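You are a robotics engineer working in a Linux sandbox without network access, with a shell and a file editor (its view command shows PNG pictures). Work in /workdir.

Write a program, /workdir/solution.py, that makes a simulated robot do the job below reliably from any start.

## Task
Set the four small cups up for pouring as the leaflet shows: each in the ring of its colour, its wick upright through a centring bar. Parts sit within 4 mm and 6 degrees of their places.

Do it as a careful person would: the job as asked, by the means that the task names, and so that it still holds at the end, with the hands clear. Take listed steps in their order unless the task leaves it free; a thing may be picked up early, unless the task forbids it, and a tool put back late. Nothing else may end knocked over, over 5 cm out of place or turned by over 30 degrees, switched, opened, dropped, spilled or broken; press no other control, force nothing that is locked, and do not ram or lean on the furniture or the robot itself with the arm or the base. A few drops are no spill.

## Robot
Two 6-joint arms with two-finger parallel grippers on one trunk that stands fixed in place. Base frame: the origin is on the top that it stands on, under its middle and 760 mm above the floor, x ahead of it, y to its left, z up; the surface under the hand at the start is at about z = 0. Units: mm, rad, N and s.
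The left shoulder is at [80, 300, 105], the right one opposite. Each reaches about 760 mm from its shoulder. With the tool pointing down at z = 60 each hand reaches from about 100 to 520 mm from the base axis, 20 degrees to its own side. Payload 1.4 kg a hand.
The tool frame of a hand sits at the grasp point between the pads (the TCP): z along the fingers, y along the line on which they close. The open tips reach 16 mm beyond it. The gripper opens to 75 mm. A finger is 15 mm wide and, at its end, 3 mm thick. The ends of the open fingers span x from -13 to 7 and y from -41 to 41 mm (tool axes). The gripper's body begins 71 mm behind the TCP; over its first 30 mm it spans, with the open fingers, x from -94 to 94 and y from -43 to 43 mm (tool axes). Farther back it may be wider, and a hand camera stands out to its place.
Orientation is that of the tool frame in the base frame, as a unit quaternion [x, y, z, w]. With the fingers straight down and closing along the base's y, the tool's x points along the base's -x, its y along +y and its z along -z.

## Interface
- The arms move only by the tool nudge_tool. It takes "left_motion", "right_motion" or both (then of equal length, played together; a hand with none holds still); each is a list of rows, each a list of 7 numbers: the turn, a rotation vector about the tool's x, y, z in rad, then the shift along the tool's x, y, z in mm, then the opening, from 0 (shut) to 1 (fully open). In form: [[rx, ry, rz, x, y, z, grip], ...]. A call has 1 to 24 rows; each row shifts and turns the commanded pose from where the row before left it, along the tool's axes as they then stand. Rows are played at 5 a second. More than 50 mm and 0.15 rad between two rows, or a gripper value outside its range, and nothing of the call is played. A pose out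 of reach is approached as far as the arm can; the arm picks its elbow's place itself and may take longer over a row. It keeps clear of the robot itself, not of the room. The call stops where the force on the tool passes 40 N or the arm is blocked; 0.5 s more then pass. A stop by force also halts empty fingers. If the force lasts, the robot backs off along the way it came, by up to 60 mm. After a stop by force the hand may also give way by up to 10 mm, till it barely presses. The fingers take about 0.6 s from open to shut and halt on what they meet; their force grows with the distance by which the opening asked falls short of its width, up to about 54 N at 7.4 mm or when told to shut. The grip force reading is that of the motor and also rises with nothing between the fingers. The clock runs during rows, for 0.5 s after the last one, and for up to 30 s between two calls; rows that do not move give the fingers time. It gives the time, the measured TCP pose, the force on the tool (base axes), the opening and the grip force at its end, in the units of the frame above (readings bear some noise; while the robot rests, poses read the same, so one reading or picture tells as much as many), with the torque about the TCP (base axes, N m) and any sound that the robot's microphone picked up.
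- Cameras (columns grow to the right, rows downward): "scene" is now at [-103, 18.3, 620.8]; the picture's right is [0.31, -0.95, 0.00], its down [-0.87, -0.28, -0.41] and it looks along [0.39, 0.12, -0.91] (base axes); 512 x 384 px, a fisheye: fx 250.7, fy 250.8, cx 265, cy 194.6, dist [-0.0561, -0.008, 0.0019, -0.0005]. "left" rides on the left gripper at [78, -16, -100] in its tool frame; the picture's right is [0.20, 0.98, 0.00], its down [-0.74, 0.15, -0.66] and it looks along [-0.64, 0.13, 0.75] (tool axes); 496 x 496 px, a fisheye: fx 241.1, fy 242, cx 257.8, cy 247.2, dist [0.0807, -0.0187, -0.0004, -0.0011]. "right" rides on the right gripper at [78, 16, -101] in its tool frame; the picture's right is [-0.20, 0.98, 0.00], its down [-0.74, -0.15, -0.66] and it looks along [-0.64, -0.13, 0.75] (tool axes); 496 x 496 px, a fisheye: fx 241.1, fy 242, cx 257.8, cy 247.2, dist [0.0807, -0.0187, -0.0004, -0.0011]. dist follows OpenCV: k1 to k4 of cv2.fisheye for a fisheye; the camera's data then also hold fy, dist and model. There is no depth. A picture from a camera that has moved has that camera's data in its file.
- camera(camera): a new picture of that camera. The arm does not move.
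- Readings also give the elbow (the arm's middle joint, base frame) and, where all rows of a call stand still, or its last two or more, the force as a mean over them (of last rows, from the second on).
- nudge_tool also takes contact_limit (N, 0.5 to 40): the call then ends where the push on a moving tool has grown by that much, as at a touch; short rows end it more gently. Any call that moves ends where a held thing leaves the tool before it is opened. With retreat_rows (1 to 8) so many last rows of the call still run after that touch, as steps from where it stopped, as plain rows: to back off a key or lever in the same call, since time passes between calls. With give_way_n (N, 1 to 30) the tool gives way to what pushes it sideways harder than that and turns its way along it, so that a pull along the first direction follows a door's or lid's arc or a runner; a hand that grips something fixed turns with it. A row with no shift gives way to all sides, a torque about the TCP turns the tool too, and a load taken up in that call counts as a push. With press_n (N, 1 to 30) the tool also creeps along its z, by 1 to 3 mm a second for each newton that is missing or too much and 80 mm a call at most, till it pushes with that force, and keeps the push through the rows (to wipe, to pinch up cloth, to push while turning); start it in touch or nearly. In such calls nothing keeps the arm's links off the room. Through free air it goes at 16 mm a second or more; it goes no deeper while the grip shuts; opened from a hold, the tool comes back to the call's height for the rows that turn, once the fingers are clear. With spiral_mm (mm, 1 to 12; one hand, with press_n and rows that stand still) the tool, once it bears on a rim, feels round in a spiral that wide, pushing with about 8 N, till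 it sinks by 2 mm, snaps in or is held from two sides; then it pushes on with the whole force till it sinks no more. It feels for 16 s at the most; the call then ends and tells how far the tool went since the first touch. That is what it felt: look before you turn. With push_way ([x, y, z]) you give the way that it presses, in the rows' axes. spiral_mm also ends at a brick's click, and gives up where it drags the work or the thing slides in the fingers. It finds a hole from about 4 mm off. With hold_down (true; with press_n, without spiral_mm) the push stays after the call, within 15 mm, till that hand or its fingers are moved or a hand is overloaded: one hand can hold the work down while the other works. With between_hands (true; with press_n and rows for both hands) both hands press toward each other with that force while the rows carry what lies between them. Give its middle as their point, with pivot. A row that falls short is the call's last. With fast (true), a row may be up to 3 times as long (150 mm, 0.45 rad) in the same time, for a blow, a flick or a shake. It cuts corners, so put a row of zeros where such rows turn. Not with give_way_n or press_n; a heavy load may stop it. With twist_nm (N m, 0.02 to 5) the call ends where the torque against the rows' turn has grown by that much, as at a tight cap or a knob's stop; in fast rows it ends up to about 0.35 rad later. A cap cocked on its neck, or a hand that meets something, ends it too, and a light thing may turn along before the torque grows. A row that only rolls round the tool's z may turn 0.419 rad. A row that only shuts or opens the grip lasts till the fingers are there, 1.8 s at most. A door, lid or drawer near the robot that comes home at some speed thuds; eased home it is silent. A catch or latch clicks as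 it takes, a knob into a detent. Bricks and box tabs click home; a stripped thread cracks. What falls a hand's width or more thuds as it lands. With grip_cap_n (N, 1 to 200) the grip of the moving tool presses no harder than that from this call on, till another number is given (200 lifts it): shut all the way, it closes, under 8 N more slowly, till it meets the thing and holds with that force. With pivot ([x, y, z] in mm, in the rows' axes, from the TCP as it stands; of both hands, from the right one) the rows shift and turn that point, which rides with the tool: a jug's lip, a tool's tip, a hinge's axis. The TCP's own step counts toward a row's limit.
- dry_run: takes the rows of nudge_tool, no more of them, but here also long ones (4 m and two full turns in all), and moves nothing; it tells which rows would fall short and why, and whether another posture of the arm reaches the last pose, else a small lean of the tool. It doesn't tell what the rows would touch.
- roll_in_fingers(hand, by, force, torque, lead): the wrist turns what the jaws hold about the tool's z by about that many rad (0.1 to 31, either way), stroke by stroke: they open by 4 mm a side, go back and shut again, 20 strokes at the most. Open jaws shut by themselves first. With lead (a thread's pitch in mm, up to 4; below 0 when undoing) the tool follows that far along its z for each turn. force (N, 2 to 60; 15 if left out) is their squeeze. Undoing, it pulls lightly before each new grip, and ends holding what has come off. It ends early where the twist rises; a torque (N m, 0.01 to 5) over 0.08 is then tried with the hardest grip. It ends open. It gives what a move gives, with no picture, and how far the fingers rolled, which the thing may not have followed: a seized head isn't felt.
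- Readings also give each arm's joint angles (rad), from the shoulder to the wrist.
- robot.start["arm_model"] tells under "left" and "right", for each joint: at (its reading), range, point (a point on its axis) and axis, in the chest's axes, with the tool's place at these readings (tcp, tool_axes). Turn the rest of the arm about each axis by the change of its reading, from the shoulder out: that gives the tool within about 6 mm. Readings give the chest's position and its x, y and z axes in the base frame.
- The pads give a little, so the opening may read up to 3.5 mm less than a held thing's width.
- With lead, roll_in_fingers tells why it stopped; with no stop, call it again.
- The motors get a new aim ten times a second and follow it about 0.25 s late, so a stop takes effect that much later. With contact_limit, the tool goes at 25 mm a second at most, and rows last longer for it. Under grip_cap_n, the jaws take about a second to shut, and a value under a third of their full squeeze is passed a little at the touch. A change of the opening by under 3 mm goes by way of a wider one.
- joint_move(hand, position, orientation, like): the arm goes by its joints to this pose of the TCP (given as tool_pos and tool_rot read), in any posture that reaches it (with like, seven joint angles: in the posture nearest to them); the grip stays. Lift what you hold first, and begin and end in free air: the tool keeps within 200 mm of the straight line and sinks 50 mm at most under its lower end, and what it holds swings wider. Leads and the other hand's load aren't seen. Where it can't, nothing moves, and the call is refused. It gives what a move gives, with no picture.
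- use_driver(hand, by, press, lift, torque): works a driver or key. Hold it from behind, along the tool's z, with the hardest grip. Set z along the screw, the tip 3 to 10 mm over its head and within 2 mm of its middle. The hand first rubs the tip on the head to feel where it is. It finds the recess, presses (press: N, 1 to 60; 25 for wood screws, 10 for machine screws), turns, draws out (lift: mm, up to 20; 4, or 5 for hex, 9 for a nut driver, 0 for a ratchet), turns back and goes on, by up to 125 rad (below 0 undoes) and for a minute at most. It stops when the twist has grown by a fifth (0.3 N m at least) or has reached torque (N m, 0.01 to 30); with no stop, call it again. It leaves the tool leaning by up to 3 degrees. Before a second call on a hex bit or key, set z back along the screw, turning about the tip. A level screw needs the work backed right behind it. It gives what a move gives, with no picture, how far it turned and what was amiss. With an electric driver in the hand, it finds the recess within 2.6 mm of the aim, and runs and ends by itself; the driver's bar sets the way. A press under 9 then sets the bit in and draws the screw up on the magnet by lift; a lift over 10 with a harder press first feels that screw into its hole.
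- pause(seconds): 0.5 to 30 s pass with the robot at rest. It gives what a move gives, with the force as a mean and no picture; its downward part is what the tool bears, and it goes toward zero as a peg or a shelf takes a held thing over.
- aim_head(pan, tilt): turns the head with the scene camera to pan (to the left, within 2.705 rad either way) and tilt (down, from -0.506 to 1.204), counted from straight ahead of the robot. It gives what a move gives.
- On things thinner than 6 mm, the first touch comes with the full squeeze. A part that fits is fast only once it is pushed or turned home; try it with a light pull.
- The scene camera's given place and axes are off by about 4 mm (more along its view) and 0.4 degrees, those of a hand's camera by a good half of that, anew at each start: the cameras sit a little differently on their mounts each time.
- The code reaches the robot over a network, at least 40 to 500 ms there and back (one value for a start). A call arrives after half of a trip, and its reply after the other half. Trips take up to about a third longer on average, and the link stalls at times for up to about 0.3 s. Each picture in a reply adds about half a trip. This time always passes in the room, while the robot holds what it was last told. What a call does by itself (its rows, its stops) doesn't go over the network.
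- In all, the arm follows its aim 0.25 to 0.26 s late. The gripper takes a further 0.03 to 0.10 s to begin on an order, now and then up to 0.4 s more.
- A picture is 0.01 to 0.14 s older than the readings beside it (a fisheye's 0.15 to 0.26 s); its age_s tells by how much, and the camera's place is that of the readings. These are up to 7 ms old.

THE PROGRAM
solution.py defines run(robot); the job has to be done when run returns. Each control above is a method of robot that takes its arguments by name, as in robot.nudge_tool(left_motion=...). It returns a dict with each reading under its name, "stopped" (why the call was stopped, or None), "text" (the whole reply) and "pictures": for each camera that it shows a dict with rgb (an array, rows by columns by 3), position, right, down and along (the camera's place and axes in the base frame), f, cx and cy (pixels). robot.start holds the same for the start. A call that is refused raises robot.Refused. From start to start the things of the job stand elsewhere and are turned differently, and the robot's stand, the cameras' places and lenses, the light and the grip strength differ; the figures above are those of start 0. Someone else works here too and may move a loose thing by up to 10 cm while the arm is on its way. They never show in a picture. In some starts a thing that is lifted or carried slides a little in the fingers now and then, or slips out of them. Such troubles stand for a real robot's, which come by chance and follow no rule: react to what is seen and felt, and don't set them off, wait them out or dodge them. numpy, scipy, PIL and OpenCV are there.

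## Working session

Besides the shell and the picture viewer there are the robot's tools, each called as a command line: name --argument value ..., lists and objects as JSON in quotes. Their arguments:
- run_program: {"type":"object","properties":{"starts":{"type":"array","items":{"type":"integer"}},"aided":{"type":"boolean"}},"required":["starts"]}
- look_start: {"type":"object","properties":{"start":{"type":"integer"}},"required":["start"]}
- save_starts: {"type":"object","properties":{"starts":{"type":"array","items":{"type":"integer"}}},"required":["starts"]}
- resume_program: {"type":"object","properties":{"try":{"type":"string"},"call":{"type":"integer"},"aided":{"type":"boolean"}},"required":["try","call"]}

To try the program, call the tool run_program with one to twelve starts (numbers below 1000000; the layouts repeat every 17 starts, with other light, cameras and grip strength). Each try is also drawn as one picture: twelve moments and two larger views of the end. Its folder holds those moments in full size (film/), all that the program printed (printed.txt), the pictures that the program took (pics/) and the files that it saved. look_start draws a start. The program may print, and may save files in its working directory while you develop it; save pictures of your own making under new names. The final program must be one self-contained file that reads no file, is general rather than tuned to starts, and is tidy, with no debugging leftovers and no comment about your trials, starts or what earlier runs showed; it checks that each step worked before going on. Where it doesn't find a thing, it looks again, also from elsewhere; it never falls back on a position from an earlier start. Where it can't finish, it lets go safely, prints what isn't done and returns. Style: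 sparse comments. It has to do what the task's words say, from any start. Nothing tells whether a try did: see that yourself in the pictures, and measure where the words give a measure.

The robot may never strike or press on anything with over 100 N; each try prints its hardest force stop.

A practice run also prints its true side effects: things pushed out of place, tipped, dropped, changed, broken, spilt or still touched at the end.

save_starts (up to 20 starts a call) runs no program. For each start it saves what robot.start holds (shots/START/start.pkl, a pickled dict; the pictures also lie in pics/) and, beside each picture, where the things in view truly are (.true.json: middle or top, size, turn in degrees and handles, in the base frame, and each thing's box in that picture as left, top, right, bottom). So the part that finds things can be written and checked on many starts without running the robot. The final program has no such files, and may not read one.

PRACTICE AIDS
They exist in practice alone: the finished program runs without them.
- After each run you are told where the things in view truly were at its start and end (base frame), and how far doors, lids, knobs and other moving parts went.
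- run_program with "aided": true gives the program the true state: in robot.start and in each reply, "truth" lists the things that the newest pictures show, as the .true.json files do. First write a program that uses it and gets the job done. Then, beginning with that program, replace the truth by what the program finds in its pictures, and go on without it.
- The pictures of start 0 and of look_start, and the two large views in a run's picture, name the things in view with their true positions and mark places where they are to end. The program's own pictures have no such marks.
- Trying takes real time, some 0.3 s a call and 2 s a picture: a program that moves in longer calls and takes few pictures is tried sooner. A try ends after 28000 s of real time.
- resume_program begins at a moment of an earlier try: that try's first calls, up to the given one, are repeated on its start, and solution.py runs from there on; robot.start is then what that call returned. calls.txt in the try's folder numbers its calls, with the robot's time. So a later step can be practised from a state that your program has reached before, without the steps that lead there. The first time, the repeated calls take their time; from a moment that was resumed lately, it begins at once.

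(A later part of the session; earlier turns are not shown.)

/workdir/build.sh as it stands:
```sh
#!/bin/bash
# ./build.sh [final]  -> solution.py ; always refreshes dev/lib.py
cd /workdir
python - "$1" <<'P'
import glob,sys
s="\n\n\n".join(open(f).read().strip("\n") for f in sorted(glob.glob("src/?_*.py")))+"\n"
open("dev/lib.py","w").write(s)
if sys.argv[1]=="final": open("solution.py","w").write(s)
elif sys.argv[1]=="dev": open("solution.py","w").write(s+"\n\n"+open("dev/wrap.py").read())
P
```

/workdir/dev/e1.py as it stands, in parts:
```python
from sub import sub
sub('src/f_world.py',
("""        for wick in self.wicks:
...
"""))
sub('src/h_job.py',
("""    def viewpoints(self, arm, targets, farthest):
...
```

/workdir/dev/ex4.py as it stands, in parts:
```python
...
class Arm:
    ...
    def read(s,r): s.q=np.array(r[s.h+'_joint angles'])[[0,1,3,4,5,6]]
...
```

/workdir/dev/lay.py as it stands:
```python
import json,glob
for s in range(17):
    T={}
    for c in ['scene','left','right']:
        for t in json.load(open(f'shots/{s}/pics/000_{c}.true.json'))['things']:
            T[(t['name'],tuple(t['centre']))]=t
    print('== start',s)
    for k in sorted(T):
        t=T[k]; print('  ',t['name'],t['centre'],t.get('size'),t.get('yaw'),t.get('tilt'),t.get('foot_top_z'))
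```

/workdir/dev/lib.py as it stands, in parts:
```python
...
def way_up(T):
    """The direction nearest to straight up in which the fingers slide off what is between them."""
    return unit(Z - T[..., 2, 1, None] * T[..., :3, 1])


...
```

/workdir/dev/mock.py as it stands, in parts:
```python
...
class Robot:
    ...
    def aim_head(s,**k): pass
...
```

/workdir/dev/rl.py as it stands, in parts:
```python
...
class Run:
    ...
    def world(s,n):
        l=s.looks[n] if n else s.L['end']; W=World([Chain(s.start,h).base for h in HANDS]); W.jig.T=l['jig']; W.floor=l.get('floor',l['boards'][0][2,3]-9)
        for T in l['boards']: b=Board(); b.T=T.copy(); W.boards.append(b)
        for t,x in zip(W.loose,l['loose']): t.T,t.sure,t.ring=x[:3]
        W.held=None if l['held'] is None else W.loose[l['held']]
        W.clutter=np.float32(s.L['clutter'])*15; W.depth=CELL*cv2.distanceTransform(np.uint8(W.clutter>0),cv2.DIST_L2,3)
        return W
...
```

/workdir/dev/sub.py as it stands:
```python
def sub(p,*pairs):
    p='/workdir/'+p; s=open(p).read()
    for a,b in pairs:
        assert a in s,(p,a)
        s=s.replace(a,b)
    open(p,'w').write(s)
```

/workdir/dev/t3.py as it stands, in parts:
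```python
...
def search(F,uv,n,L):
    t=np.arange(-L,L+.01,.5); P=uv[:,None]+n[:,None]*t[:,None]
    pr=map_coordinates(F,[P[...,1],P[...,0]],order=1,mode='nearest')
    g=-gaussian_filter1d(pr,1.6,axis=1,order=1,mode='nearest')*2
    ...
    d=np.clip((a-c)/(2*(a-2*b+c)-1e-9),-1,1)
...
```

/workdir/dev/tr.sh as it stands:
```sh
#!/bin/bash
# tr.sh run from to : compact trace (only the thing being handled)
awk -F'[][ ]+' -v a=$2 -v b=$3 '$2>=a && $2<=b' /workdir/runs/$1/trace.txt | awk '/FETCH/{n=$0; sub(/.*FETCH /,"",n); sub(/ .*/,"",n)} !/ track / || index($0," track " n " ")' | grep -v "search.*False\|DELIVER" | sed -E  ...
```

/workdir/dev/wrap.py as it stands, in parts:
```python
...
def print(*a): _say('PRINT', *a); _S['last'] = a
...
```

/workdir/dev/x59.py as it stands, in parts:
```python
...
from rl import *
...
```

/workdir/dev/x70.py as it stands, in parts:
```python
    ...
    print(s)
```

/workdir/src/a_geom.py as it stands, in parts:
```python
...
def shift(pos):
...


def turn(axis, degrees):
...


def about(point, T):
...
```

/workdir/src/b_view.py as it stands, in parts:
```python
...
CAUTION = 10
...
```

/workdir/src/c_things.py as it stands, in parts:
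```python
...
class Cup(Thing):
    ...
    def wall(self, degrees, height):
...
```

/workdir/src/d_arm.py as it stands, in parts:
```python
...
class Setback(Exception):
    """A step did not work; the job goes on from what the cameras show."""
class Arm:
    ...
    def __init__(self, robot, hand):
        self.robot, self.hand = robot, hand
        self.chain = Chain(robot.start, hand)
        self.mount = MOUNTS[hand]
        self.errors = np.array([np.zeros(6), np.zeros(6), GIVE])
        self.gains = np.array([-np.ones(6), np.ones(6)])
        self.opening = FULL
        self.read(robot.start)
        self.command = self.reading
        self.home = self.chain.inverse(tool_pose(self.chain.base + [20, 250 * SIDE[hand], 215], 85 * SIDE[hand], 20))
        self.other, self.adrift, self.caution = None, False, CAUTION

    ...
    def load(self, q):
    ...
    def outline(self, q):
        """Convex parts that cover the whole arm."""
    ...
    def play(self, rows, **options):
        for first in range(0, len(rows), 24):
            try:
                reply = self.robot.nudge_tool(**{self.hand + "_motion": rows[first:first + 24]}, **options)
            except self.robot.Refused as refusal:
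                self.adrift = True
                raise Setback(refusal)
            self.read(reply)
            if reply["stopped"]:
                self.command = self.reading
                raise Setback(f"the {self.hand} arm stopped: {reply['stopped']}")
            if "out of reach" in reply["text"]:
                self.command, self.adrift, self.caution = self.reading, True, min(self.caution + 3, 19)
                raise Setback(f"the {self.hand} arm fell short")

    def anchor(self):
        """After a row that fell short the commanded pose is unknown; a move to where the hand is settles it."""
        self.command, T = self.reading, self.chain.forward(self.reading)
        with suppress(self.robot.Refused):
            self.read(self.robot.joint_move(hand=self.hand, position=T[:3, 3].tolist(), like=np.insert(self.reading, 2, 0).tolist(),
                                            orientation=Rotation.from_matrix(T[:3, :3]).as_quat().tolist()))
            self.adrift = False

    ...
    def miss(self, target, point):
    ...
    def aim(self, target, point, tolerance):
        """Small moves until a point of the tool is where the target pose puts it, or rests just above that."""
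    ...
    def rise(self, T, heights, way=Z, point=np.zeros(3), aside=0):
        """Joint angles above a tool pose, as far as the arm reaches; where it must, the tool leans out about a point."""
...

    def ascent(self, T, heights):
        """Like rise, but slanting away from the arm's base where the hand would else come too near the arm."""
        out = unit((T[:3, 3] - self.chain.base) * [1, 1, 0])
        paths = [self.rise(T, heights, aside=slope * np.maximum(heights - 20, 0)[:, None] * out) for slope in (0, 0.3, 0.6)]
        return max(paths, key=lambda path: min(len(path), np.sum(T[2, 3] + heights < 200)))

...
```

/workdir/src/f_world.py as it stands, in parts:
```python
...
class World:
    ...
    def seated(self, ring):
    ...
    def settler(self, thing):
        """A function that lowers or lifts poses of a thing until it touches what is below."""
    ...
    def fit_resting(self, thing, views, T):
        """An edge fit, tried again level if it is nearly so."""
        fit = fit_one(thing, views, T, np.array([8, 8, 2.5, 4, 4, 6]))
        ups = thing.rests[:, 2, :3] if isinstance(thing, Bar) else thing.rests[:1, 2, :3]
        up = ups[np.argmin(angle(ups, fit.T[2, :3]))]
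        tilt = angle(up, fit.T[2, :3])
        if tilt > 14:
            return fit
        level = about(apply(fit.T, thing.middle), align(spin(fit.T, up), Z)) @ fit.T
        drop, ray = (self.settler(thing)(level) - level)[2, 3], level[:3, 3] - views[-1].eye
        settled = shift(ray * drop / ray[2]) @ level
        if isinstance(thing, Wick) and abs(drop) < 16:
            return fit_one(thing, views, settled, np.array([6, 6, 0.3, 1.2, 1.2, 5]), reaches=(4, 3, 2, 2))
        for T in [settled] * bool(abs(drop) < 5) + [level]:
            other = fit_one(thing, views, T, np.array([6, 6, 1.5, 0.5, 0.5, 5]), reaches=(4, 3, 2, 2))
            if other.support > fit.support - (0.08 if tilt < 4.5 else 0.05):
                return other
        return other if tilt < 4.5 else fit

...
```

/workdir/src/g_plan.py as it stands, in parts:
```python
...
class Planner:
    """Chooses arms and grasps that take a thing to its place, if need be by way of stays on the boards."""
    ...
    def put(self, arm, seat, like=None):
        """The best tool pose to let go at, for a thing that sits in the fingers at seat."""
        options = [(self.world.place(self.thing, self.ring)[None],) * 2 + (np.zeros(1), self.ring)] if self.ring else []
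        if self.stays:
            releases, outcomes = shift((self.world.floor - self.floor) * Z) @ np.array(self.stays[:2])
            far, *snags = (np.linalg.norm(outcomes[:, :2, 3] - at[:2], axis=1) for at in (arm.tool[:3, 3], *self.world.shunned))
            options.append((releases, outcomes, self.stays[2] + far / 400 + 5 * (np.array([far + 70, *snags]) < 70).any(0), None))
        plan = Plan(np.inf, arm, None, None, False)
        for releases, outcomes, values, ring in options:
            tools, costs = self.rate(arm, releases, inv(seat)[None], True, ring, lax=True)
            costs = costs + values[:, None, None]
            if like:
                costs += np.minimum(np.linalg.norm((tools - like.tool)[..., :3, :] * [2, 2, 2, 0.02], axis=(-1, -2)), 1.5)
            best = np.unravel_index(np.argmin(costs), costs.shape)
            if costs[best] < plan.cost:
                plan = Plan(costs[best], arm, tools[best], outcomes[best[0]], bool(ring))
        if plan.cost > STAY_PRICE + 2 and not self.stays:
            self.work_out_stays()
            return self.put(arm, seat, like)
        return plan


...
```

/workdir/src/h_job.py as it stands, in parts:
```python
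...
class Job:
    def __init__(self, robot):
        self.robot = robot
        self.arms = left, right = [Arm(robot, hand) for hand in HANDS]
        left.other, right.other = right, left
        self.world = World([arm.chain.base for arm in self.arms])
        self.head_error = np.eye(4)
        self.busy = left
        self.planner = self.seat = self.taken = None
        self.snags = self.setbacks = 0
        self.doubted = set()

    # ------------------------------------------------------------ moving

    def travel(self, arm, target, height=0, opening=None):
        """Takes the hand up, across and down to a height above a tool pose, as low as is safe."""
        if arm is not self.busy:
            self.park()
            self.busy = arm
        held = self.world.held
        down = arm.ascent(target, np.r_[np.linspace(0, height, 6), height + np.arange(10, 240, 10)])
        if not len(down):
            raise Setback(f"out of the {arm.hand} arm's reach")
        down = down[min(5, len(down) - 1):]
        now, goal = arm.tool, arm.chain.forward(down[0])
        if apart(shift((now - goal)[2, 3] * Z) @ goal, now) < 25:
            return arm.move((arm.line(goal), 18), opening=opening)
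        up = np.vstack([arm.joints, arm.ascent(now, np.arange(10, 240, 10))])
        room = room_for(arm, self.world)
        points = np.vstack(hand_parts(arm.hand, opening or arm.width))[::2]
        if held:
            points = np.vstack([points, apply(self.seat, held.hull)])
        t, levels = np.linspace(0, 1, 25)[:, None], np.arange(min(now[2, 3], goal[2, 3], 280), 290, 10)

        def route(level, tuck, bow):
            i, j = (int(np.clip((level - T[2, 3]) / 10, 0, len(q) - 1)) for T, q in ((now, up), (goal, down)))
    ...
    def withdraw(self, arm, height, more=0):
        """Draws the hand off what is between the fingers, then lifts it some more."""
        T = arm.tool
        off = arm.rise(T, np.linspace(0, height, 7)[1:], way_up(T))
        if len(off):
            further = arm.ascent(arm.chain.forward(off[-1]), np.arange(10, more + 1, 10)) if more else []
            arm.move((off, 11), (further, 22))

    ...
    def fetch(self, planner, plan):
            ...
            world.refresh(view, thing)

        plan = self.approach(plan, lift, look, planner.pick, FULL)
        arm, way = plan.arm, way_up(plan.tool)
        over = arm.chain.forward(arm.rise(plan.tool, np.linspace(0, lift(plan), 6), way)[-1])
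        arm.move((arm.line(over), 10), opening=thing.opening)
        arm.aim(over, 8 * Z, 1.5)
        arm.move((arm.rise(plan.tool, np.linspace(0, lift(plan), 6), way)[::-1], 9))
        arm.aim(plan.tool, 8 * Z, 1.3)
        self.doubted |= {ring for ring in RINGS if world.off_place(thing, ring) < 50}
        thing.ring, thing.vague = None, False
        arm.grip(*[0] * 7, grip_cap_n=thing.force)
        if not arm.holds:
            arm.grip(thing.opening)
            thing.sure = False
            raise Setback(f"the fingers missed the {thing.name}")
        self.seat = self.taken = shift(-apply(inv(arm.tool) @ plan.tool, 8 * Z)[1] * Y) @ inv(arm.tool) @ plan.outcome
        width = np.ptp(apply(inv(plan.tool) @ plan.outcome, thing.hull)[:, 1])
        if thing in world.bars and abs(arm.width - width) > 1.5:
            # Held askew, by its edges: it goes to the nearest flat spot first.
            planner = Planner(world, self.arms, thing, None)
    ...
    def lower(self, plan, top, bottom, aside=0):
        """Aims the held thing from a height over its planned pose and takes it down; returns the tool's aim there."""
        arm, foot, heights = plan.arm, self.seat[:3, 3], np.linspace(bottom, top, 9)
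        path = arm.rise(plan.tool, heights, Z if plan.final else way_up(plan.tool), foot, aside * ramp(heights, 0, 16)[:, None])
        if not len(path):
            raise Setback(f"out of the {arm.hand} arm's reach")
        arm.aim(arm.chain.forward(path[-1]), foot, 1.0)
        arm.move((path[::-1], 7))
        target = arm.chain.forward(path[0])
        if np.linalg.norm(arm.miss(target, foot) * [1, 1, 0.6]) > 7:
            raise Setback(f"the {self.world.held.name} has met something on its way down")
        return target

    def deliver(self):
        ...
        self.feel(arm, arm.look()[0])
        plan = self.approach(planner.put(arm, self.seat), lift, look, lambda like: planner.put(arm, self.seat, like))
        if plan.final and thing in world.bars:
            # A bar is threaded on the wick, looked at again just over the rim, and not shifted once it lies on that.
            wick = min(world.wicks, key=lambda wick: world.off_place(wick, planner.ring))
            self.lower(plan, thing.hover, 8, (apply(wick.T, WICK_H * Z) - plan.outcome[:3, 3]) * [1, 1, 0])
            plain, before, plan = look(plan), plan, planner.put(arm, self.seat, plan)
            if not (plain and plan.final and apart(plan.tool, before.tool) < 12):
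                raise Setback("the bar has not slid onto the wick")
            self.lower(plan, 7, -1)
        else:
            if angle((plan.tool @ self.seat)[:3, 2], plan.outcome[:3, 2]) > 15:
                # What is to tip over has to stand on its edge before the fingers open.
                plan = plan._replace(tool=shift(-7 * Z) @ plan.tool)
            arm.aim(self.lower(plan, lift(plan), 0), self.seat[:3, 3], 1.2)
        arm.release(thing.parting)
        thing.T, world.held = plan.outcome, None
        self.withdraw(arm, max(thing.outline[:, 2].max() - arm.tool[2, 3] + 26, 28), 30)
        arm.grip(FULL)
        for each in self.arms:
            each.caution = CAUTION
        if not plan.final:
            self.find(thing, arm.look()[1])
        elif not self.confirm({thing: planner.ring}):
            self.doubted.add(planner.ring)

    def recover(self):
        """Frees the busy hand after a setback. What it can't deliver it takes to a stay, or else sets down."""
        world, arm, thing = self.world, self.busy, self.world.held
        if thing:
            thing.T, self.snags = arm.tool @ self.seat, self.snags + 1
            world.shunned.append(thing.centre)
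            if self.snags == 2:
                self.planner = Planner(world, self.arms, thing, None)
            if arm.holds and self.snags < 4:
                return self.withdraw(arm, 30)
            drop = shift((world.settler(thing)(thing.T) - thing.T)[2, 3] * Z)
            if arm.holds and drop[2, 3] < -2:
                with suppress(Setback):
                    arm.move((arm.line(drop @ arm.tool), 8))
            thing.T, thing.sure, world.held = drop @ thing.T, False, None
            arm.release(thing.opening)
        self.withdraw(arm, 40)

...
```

```bash
cd /workdir/dev; cat > x79.py <<'EOF'
import glob,re,sys,numpy as np
rows=[]
for d in sorted(glob.glob('../runs/'+sys.argv[1]+'/trace.txt')):
    L=open(d).read().split('\n'); name=None
    for i,l in enumerate(L):
        m=re.search(r'FETCH (\S+)',l)
        if m: name=m.group(1)
        if 'aimed' in l and i+1<len(L) and (' grip ' in L[i+1] or 'STOPPED' in L[i+1]):
            v=np.array(list(map(float,re.search(r'aimed \[(.*)\]',l).group(1).split())))
            kind='take' if ' grip 0 ' in L[i+1] or 'STOPPED' in L[i+1] else 'put'
            rows.append((kind,'bar' if name.startswith('bar') else 'wick' if name.startswith('wick') else 'cup',v,d[8:20],l[:5],L[i+1][10:50]))
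for kind in ('take','put'):
  for t in ('cup','wick','bar'):
    R=[r for r in rows if r[0]==kind and r[1]==t]
    lat=np.array([np.hypot(*r[2][:2]) for r in R]); z=np.array([r[2][2] for r in R])
    print(kind,t,len(R),'lat',np.percentile(lat,[50,90,97,100]).round(1),'z',np.percentile(z,[0,3,50,90,97,100]).round(1))
    for r in R:
        if np.linalg.norm(r[2])>4.2: print('     ',r[3],r[4],r[2],r[5])
EOF
python x79.py '02[01]*'
```

```text
take cup 109 lat [0.8 1.3 1.7 4.7] z [-2.  -1.4  0.2  1.7  4.1 12.1]
      020_start172 [220  [-0.6 -0.4  5.1] ]    grip 0 w 38.8 f 11.7
      020_start174 [ 72  [ 0.9 -4.4  9.8] ]    grip 0 w 47.7 f 4.5
      021_start191 [ 62  [ 2.  -4.3 12.1] ]    grip 0 w 48.2 f 4.0
      021_start202 [141  [1.1 0.6 4.6] ]    grip 0 w 50.9 f 2.6
take wick 96 lat [0.8 1.2 1.4 5.4] z [-4.7 -1.6 -0.1  1.   1.4  3.1]
      021_start203 [345  [-1.7 -5.1 -4.7] ]    grip 0 w 2.2 f 10.4
take bar 98 lat [1.  1.9 4.7 5.2] z [-1.5 -1.1  0.9  2.9  4.3  7.6]
      020_start173 [399  [-1.  -1.2  4.8] ]    grip 0 w 15.6 f 15.0
      020_start183 [407  [4.7 2.  1.3] ]    grip 0 w 15.8 f 14.4
      020_start184 [400  [-3.2 -4.1  1.1] ]    grip 0 w 15.1 f 14.6
      020_start186 [401  [ 1.6 -0.   4.2] ]    grip 0 w 16.0 f 14.2
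      021_start191 [374  [-2.2  4.1  1.5] ]    grip 0 w 15.8 f 9.4
      021_start191 [412  [-1.8  4.6  7.6] ] !! STOPPED stopped in row 1 (right han
      021_start194 [278  [-1.   1.3  4.1] ]    grip 0 w 15.9 f 10.6
      021_start196 [336  [1.  0.4 4.8] ]    grip 0 w 15.6 f 17.6
put cup 107 lat [0.7 1.2 1.3 1.9] z [-2.  -0.9  0.4  1.4  2.4  6.3]
      021_start202 [185  [0.2 0.1 6.3] ]    grip 49 w 74.6 f 0.0
put wick 94 lat [0.9 1.7 2.7 5.3] z [-4.  -1.7  0.   1.1  2.   2.4]
      021_start192 [225  [ 1.9  0.1 -4. ] ]    grip 6 w 20.4 f 0.0
      021_start203 [309  [-3.2 -4.2 -0.7] ]    grip 5 w 20.0 f 0.0
      021_start203 [501  [-1.7 -3.8 -2.7] ]    grip 6 w 25.7 f 0.1
put bar 93 lat [0.7 1.1 1.4 2.9] z [-2.5 -1.1  0.2  1.5  2.2  3.7]
```

```bash
cd /workdir/dev; ./tr.sh 021_start191 46 84 170 | grep -v "level\|jig True"; python x59.py 021_start191 left 52 66 'small casting cup'; python x70.py 021_start191 left 55 62 | cut -c1-170;  python lay.py 2>/dev/null | sed -n 1,3p
```

```text
[46 140] search bar3 True at [76.9 -516.8 6.9] tilt 0 yaw -55 | err [8.9 -2.8 0.9] tt 0
[46 140] FETCH pink cup -> pink left c4.7 [406.5 263.3 29.2] lean 42 j6 51 j7 67 m0.48 at [406.4 249.6 26.3] tilt 87 yaw 91 | err [-0.6 15.6 0.3] tt 85
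[49 152] track pink cup True sup 0.81 seen 1.00 at [393.3 245. 23.8] tilt 84 yaw 92 | err [-13.7 11. -2.2] tt 85
[51 166] track pink cup True sup 0.78 seen 1.00 at [393.6 243. 21.6] tilt 88 yaw 90 | err [-13.4 9. -4.4] tt 85
[53 169] track pink cup True sup 0.84 seen 0.90 at [393.8 245.2 24.1] tilt 85 yaw 90 | err [-13.2 11.2 -1.9] tt 85
[53 169] approached left c6.5 [394.1 258.9 27.3] lean 43 j6 54 j7 74 m0.29
[55 173] aimed [-0.8 0.3 1.2]
[62 185] aimed [2. -4.3 12.1]
[63 189] grip 0 w 48.2 f 4.0
[65 191] feel sup 0.78 0.78 w 48.2 seat [30.9 0.9 34. ] z [-71.4 -1. -70. ] at [408.3 247. 75.4] tilt 85 yaw 165 | err [-12.7 12. -1.6] tt 85
[68 202] feel sup 0.72 0.71 w 48.2 seat [30.5 1.3 34.7] z [-71.3 -1.2 -70.1] at [205.6 -267.8 116.3] tilt 1 yaw -114 | err [9.6 3.2 1.3] tt 1
[70 205] feel sup 0.45 0.42 0.17 0.18 0.16 0.32 0.27 0.22 0.17 0.15 0.16 0.20 0.20 0.18 0.20 0.22 0.20 0.49 0.31 0.31 0.30 0.24 0.24 w 48.2 seat [30.9 1.3 34.7] z [-72.5 
[70 205] approached left c2.7 [207. -254.1 59.7] lean 47 j6 58 j7 -35 m0.20 final=True
[76 214] aimed [-1. -0.9 -5.5]
[80 221] aimed [0.4 -0.3 -1.5]
[81 222] grip 52 w 74.9 f 0.0
[83 226] grip 75 w 74.9 f 0.0
[84 226] track pink cup True sup 0.53 seen 1.00 at [207.3 -259.1 43.2] tilt 0 yaw -85 | err [9.3 2.9 2.2] tt 0
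[84 226] judge pink cup True pink 1 in jig [0.7 0.7 -0.3] sup 0.53 seen 1.00
[84 226] => ring pink in jig [47.6 -46.2 -18.3]
[84 226] FETCH blue cup -> blue right c0.2 [228.4 149.2 52.4] lean 15 j6 89 j7 -3 m0.39 at [229.4 152.1 37.2] tilt 1 yaw 58 | err [-14.6 6.1 -2.8] tt 0
52 6 tool [402.6 247.3  80.4] jaw slant 12 lean 38 w 75.0 F [-6. -0. -0.] | ([407.0, 234.0, 26.0], -4.0, 85)
54 5 tool [416.6 252.9  84.5] jaw slant 12 lean 43 w 75.0 F [-6. -3.  0.] | ([407.0, 234.0, 26.0], -4.0, 85)
55 3 tool [417.2 248.5  85.4] jaw slant 12 lean 43 w 75.0 F [-4. -1.  1.] | ([407.0, 234.0, 26.0], -4.0, 85)
56 10 tool [405.2 250.8  40.6] jaw slant 10 lean 44 w 74.7 F [-2.  0.  8.] | ([407.0, 234.0, 26.0], -4.0, 85)
57 4 tool [404.8 246.1  40.2] jaw slant 10 lean 44 w 74.5 F [ 0.  1. 10.] | ([407.0, 234.0, 26.0], -4.0, 85)
58 4 tool [404.8 246.4  39.9] jaw slant 10 lean 44 w 74.4 F [ 0.  1. 10.] | ([407.0, 234.0, 26.0], -4.0, 85)
59 4 tool [404.3 244.9  40.5] jaw slant 10 lean 44 w 74.5 F [2. 3. 8.] | ([407.0, 234.0, 26.0], -4.0, 85)
60 4 tool [404.2 244.5  40.5] jaw slant 10 lean 44 w 74.5 F [-0.  1.  9.] | ([407.0, 234.0, 26.0], -4.0, 85)
61 4 tool [404.8 246.9  40.7] jaw slant 10 lean 44 w 74.5 F [0. 1. 9.] | ([407.0, 234.0, 26.0], -4.0, 85)
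62 4 tool [405.  247.6  41. ] jaw slant 10 lean 45 w 74.8 F [1. 0. 7.] | ([407.0, 234.0, 26.0], -4.0, 85)
63 7 tool [405.2 253.2  30.8] jaw slant 11 lean 42 w 48.2 F [-1.  0.  1.] | ([407.0, 235.0, 26.0], -4.0, 85)
64 9 tool [419.5 250.5  83.9] jaw slant 12 lean 42 w 48.2 F [-0.  1. -3.] | ([421.0, 236.0, 77.0], -3.0, 85)
66 24 tool [392.3 -19.2 121.4] jaw slant -38 lean 38 w 48.2 F [-7.  3. -1.] | ([384.0, -18.0, 105.0], -180.0, 54)
55 nudge_tool t173.3 rows 3 pos [417.2, 248.5, 85.4] F [-4.5, -0.9, 0.6] q [-244.  607. 1506. 1407.  904. 1297.]
      cmd-read [ 10.7  13.9  -9.3 -29.5 -21.1  21.1] want-motors [ 2.4 -0.2  1.4 -7.8  2.3  3. ] gains [-1.3 -1.1 -1.3 -1.  -1.4 -1.1] [1.5 1.  0.6 0.6 1.1 1.3]
56 nudge_tool t176.0 rows 10 pos [405.2, 250.8, 40.6] F [-1.7, 0.0, 7.5] q [-260.  637. 1658. 1232.  895. 1246.]
      cmd-read [ -5.8  29.3  27.7 -58.9  37.4  23.9] want-motors [  3.8   6.9  20.6 -33.1  22.2  44.7] gains [-1.1 -1.1 -1.3 -1.5 -1.4  0.4] [1.5 1.1 1.3 0.6 1.6 1.3]
57 nudge_tool t177.5 rows 4 pos [404.8, 246.1, 40.2] F [0.4, 0.6, 9.7] q [-251.  637. 1667. 1222.  883. 1248.]
      cmd-read [ 10.2  33.1  28.2 -61.3  56.9  62.1] want-motors [  0.5   7.1  11.7 -23.1  36.6  47.1] gains [-1.1 -1.1 -1.3 -1.7 -1.4  0.4] [1.5 1.3 1.6 0.6 1.7 1.6]
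58 nudge_tool t179.0 rows 4 pos [404.8, 246.4, 39.9] F [0.1, 1.0, 9.8] q [-253.  637. 1669. 1220.  881. 1248.]
      cmd-read [  7.   37.   30.5 -64.9  62.3  67.7] want-motors [  1.4   7.2   9.8 -21.1  39.3  47.7] gains [-1.1 -1.1 -1.3 -1.8 -1.4  0.4] [1.5 1.4 1.8 0.6 1.8 1.8]
59 nudge_tool t180.5 rows 4 pos [404.3, 244.9, 40.5] F [2.4, 2.6, 8.2] q [-250.  635. 1670. 1220.  880. 1250.]
      cmd-read [  9.5  21.3  26.4 -54.6  64.8  68.2] want-motors [-0.8  1.   3.3 -8.3 40.6 45.8] gains [-1.1 -1.1 -1.3 -1.9 -1.4  0.4] [1.5 1.4 1.8 0.6 1.9 1.8]
60 nudge_tool t182.0 rows 4 pos [404.2, 244.5, 40.5] F [-0.5, 1.1, 8.9] q [-250.  635. 1672. 1222.  878. 1253.]
      cmd-read [  3.8  21.3  25.3 -57.8  67.5  66.3] want-motors [ -2.8   1.    1.3 -10.3  42.9  42.6] gains [-1.1 -1.1 -1.3 -1.9 -1.4  0.4] [1.5 1.4 1.9 0.6 1.9 1.9]
61 nudge_tool t183.5 rows 4 pos [404.8, 246.9, 40.7] F [0.4, 0.7, 8.6] q [-255.  635. 1670. 1220.  876. 1257.]
      cmd-read [ -8.7  21.3  27.6 -56.3  69.8  62.8] want-motors [-2.3  1.   3.4 -8.3 45.2 38.2] gains [-1.2 -1.1 -1.3 -1.9 -1.4  0.4] [1.5 1.4 1.9 0.6 1.9 1.9]
62 nudge_tool t185.0 rows 4 pos [405.0, 247.6, 41.0] F [1.3, 0.3, 7.4] q [-258.  635. 1670. 1222.  874. 1257.]
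      cmd-read [ -6.9  21.3  27.8 -58.5  71.9  63. ] want-motors [  1.4   1.    3.4 -10.3  47.4  38.2] gains [-1.1 -1.1 -1.3 -1.9 -1.4  0.4] [1.5 1.4 1.9 0.6 1.9 1.9]
```

View /workdir/runs/021_start191/film.png

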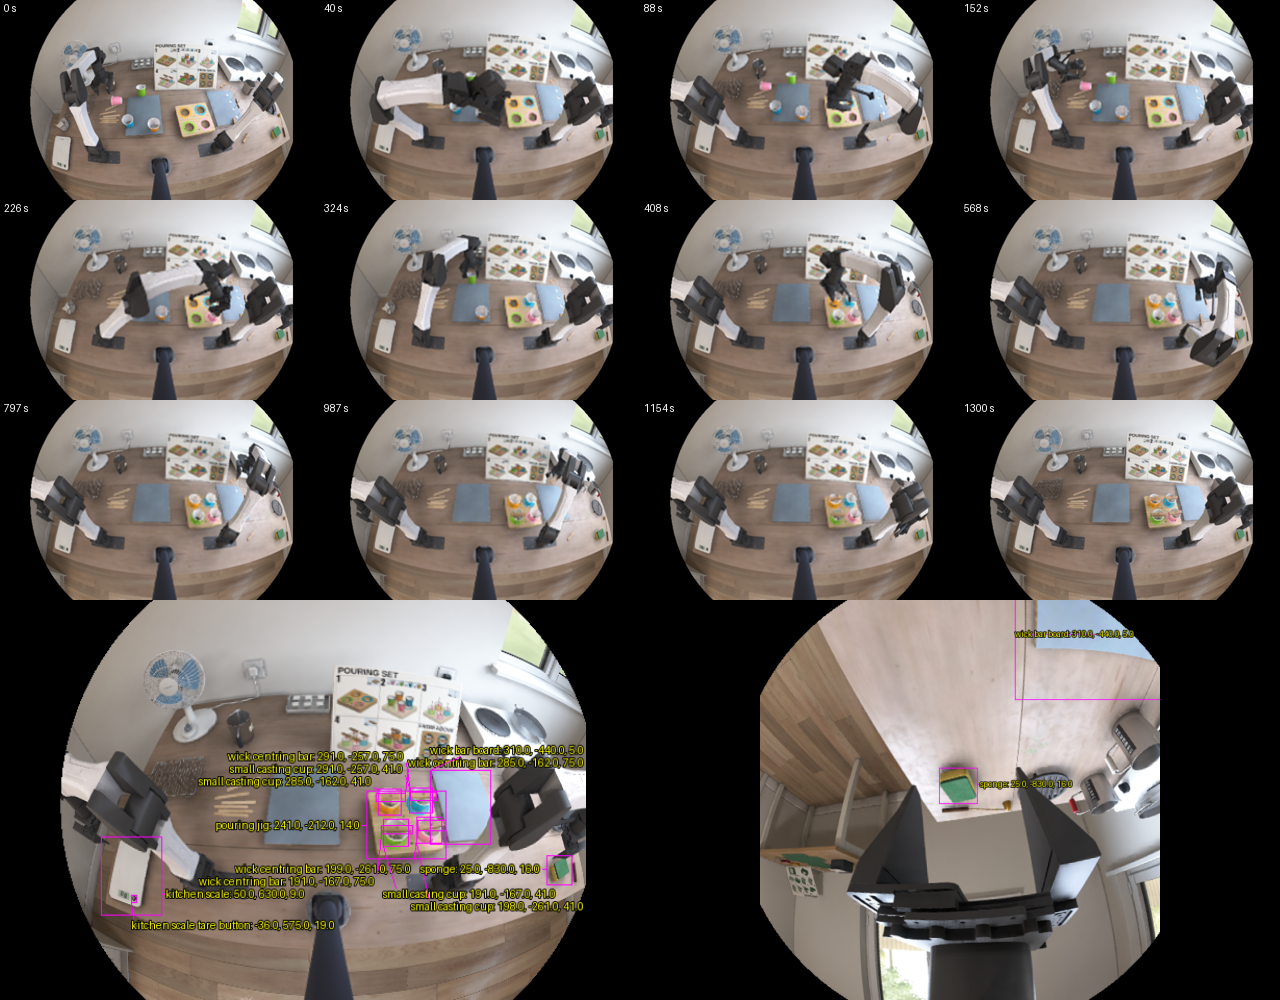

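```bash
cd /workdir; cp -r src dev/src_021; cat dev/sub.py; cd dev; python - <<'EOF'
from sub import sub
sub('src/d_arm.py',
 ("self.other, self.adrift, self.caution = None, False, CAUTION", "self.other, self.adrift, self.caution = None, True, CAUTION"),
 ("""            if reply["stopped"]:
                self.command = self.reading
""", """            if reply["stopped"]:
                self.command, self.adrift, self.other.adrift = self.reading, True, True
"""),
 ('''"""After a row that fell short the commanded pose is unknown; a move to where the hand is settles it."""''',
  '''"""At the start and after a stop the commanded pose is unknown; a move to where the hand is settles it."""'''),
 ("""    def ascent(self, T, heights):""", """    def ascent(self, T, heights, point=np.zeros(3)):"""),
 ("""paths = [self.rise(T, heights, aside=slope * np.maximum(heights - 20, 0)[:, None] * out) for slope in (0, 0.3, 0.6)]""",
  """paths = [self.rise(T, heights, Z, point, slope * np.maximum(heights - 20, 0)[:, None] * out) for slope in (0, 0.3, 0.6)]"""),
)
sub('src/f_world.py',
 ("        if tilt > 14:\n", "        if tilt > (24 if isinstance(thing, Bar) else 14):\n"))
sub('src/g_plan.py',
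 ("""            options.append((releases, outcomes, self.stays[2] + far / 400 + 5 * (np.array([far + 70, *snags]) < 70).any(0), None))
""", """            values = self.stays[2] + far / 400 + 5 * (np.array([far + 70, *snags]) < 70).any(0)
            options.append((releases, outcomes, values, None))
            # What has turned in the fingers may have to be let go of on an edge.
            for tip in (-25, 22, 44):
                tipped = self.world.settler(self.thing)(releases @ about(self.thing.middle, turn(Y, tip)))
                options.append((shift(5 * Z) @ tipped, outcomes, values + 4 + abs(tip) / 10, None))
"""))
sub('src/h_job.py',
 ("""    # ------------------------------------------------------------ moving

""", """    # ------------------------------------------------------------ moving

    @property
    def pivot(self):
        \"\"\"The point about which the tool may lean; a wick's tab must not swing into its cup's wall.\"\"\"
        return self.seat[:3, 3] if self.world.held in self.world.wicks else np.zeros(3)

"""),
 ("""height + np.arange(10, 240, 10)])""", """height + np.arange(10, 240, 10)], self.pivot)"""),
 ("""arm.ascent(now, np.arange(10, 240, 10))])""", """arm.ascent(now, np.arange(10, 240, 10), self.pivot)])"""),
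 ("""np.linspace(0, height, 7)[1:], way_up(T))""", """np.linspace(0, height, 7)[1:], way_up(T), self.pivot)"""),
 ("""        arm.aim(plan.tool, 8 * Z, 1.3)
""", """        arm.aim(plan.tool, 8 * Z, 1.3)
        if thing in world.bars and arm.miss(plan.tool, 8 * Z)[2] > 6:
            thing.vague = True
            raise Setback("the fingers have come down on something")
"""),
 ("""> 7:
            raise Setback(f"the {self.world.held.name} has met something on its way down")
""", """> 7:
            self.doubted |= {self.planner.ring} if plan.final else set()
            raise Setback(f"the {self.world.held.name} has met something on its way down")
"""),
 ("""                raise Setback("the bar has not slid onto the wick")
""", """                self.doubted.add(planner.ring)
                raise Setback("the bar has not slid onto the wick")
"""),
 ("""            if self.snags == 2:
                self.planner = Planner(world, self.arms, thing, None)
            if arm.holds and self.snags < 4:
                return self.withdraw(arm, 30)
""", """            if self.snags == 2 or self.planner.ring in self.doubted and world.seated(self.planner.ring):
                self.planner = Planner(world, self.arms, thing, None)
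            if arm.holds and self.snags < 4:
                return self.withdraw(arm, 30) if thing.outline[:, 2].min() < 85 else None
"""),
)
EOF
cd ..; ./build.sh dev && cd dev && timeout 500 python mock.py 5 | tail -5; python - <<'EOF'
import pickle,glob
for d in ('020_start186',):
    L=pickle.load(open(f'/workdir/runs/{d}/log.pkl','rb'))
    for n,c in enumerate(L['calls'],1):
        if c[0]=='joint_move': print(n,c[1],c[2]['text'][:700]); print(L['calls'][n-2][2].get('time_s'))
EOF
```

```text
def sub(p,*pairs):
    p='/workdir/'+p; s=open(p).read()
    for a,b in pairs:
        assert a in s,(p,a)
        s=s.replace(a,b)
    open(p,'w').write(s)
== 5
484 {'hand': 'left', 'position': [250.70052657661813, -168.57519324115032, 163.32027045397325], 'like': [1.18, 0.932, 0.0, 0.304, 1.468, 1.527, -0.11], 'orientation': [0.590487775310168, 0.777022241766179, -0.1290209945307494, 0.17582436116820233]} time_s: 1512.7
left_tool_pos: [250.4, -166.3, 163.7]
left_tool_rot: [0.591, 0.777, -0.128, 0.172]
left_ft_force: [-0.1, -0.7, 0.5]
left_torque: [0.07, -0.01, -0.01]
left_width: 75.0
left_gripper_force: 0.0
left_joint angles: [1.176, 0.923, 0.0, 0.318, 1.47, 1.524, -0.113]
left_elbow: [148.1, 87.3, 263.1]
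right_tool_pos: [79.9, -552.5, 214.1]
right_tool_rot: [0.661, 0.732, -0.117, 0.12]
right_ft_force: [0.8, 1.5, -1.3]
right_torque: [-0.06, 0.03, 0.01]
right_width: 75.1
right_gripper_force: 0.0
right_joint angles: [-1.484, -0.154, 0.0, 1.602, 1.356, 1.578, -0.017]
right_elbow: [60.0, -281.6, 366.3]
chest position: [0.2, 0.1, 105.0]
chest axes: [[1.0, 0.0, 0.0], [0.0, 1.0, 0.0], [0.0, 0.0, 1.0
1511.7Traceback (most recent call last):
  File "/workdir/dev/mock.py", line 98, in <module>
    print('==',N); r=Robot(N); t=time.time(); run(r); print(f'sim {r.t:.0f}s calls {r.calls} pics {r.pics} cpu {time.time()-t:.0f}')
                                              ~~~^^^
  File "/workdir/dev/lib.py", line 1878, in run
    job.work()
    ~~~~~~~~^^
  File "/workdir/dev/lib.py", line 1853, in work
    view = self.survey()
  File "/workdir/dev/mock.py", line 33, in survey
    for arm in s.arms: arm.move((arm.rise(arm.tool,np.linspace(10,90,9)),20),(arm.home,42))
                       ~~~~~~~~^^^^^^^^^^^^^^^^^^^^^^^^^^^^^^^^^^^^^^^^^^^^^^^^^^^^^^^^^^^^
  File "/workdir/dev/lib.py", line 857, in move
    self.anchor()
    ~~~~~~~~~~~^^
  File "/workdir/dev/lib.py", line 832, in anchor
    self.read(self.robot.joint_move(hand=self.hand, position=T[:3, 3].tolist(), like=np.insert(self.reading, 2, 0).tolist(),
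              ^^^^^^^^^^^^^^^^^^^^^
AttributeError: 'Robot' object has no attribute 'joint_move'
```

```bash
cd /workdir/dev; python - <<'EOF'
from sub import sub
sub('src/d_arm.py',
 ("None, True, CAUTION", "None, False, CAUTION"),
 ("self.command, self.adrift, self.other.adrift = self.reading, True, True", "self.command, self.adrift = self.reading, True"),
 ('''"""At the start and after a stop the commanded pose is unknown; a move to where the hand is settles it."""''',
  '''"""A stop of either arm leaves the commanded pose unknown; a move to where the hand is settles it."""'''))
sub('src/h_job.py',
 ("        self.busy = left\n", "        self.busy = right\n"),
 ("            self.busy = arm\n", "            self.busy, arm.adrift = arm, True\n"))
EOF
sed -n 1,32p mock.py
```

```text
from util import *
from p1 import truth_of
import os
lib.LEAD*=1e-4; lib.GIVE*=0
class Robot:
    class Refused(Exception): pass
    def __init__(s,n):
        s.start=pickle.load(open(f'../shots/{n}/start.pkl','rb')); s.state=dict(s.start); s.K={h:Chain(s.start,h) for h in HANDS}
        s.T={h:s.K[h].forward(np.array(s.start[h+'_joint angles'])[JOINTS]) for h in HANDS}; s.t=0; s.calls=0; s.pics=0; s.w=5
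    def nudge_tool(s,left_motion=None,right_motion=None,**k):
        h='left' if left_motion else 'right'; rows=left_motion or right_motion; s.calls+=1; s.t+=len(rows)*.2+.8
        assert len(rows)<=24
        for r in rows:
            assert np.linalg.norm(r[:3])<=.15 and np.linalg.norm(r[3:6])<=50 and 0<=r[6]<=1
            s.T[h]=s.T[h]@pose(r[:3],r[3:6]); q=s.K[h].inverse(s.T[h])
            if s.K[h].margin(q)<-.01: print('   LIMIT',h,q)
        s.state[h+'_joint angles']=np.insert(q,2,0); s.state[h+'_width']=max(r[6]*75,s.w); s.state['stopped']=None; s.state['text']=''
        return dict(s.state)
    def aim_head(s,**k): pass
    def camera(s,camera): s.pics+=1; return s.start
def truth_all(n):
    L=truth_of(n); f=f'../runs/007_start{n}/log.pkl'; scene=None
    if os.path.exists(f):
        D=pickle.load(open(f,'rb')); seen={(t['name'],tuple(t['centre'])) for t in L}
        for e in D['log']:
            for t in e.get('truth') or []:
                if not any(t['name']==u['name'] and np.linalg.norm(np.subtract(t['centre'],u['centre']))<8 for u in L): L.append(t)
        e=[e for e in D['log'] if e['tag']=='scene'][1]
        scene=View(e['p'],camT(e['p'])).without([P for h in HANDS for P in Arm(type('R',(),dict(start=D['start'])),h).outline(e['qs'][h])])
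    return L,scene
def survey(s):
    W=s.world; L,scene=truth_all(N)
```

```bash
cd /workdir/dev; python - <<'EOF'
from sub import sub
sub('dev/mock.py',("    def aim_head(s,**k): pass\n","    def aim_head(s,**k): pass\n    def joint_move(s,**k): s.calls+=1; return dict(s.state)\n"))
EOF
cd ..; ./build.sh dev && cd dev && (timeout 500 python mock.py 5 | tail -4 & timeout 500 python mock.py 16 | tail -6; wait)
```

```text
 bar   ->pi tilt  0 c 0.2 r [ 304. -168.   28.] r278 lean10 j6 93 j7 16 m0.72 => FINAL c0.1 r [182.  67.  88.] r387 lean10 j6 87 j7 -19 m0.37
 bar   ->bl tilt  0 c 0.6 r [ 478. -228.   20.] r424 lean15 j6 75 j7 -77 m0.44 => FINAL c0.2 r [276.  69.  88.] r428 lean15 j6 82 j7 -32 m0.38
all cups, wicks and bars are in place
sim 478s calls 185 pics 81 cpu 19
 viewpoints left 460 [1.63 1.37 1.19 0.74 1.58 3.82]
 viewpoints right 462 [1.62 1.13 1.04 0.68 1.47 3.74]
 pink c->pi tilt  0 c 0.1 l [330. 294.  56.] r270 lean7 j6 90 j7 4 m0.57 => FINAL c0.0 l [188. -70.  57.] r392 lean8 j6 91 j7 7 m0.42
 green ->gr tilt  0 c 0.4 l [435. 174.  56.] r395 lean8 j6 83 j7 73 m0.28 => FINAL c0.0 l [170.  22.  57.] r299 lean7 j6 90 j7 4 m0.26
 orange->or tilt 81 c 4.8 l [133. 162.  24.] r156 lean36 j6 125 j7 75 m-0.00 => FINAL c1.6 l [262.  36.  48.] r332 lean45 j6 49 j7 62 m0.34
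no way to take the blue cupTraceback (most recent call last):
  File "/workdir/dev/mock.py", line 99, in <module>
    print('==',N); r=Robot(N); t=time.time(); run(r); print(f'sim {r.t:.0f}s calls {r.calls} pics {r.pics} cpu {time.time()-t:.0f}')
                                              ~~~^^^
  File "/workdir/dev/lib.py", line 1878, in run
    job.work()
    ~~~~~~~~^^
  File "/workdir/dev/lib.py", line 1861, in work
    if not self.step():
           ~~~~~~~~~^^
  File "/workdir/dev/lib.py", line 1824, in step
    moves = self.next_moves()
  File "/workdir/dev/lib.py", line 1803, in next_moves
    self.explore(free)
    ~~~~~~~~~~~~^^^^^^
  File "/workdir/dev/lib.py", line 1596, in explore
    world.level(view, view.on_level(view.middle, 0))
                      ^^^^^^^^^^^^^
AttributeError: 'V' object has no attribute 'on_level'
```

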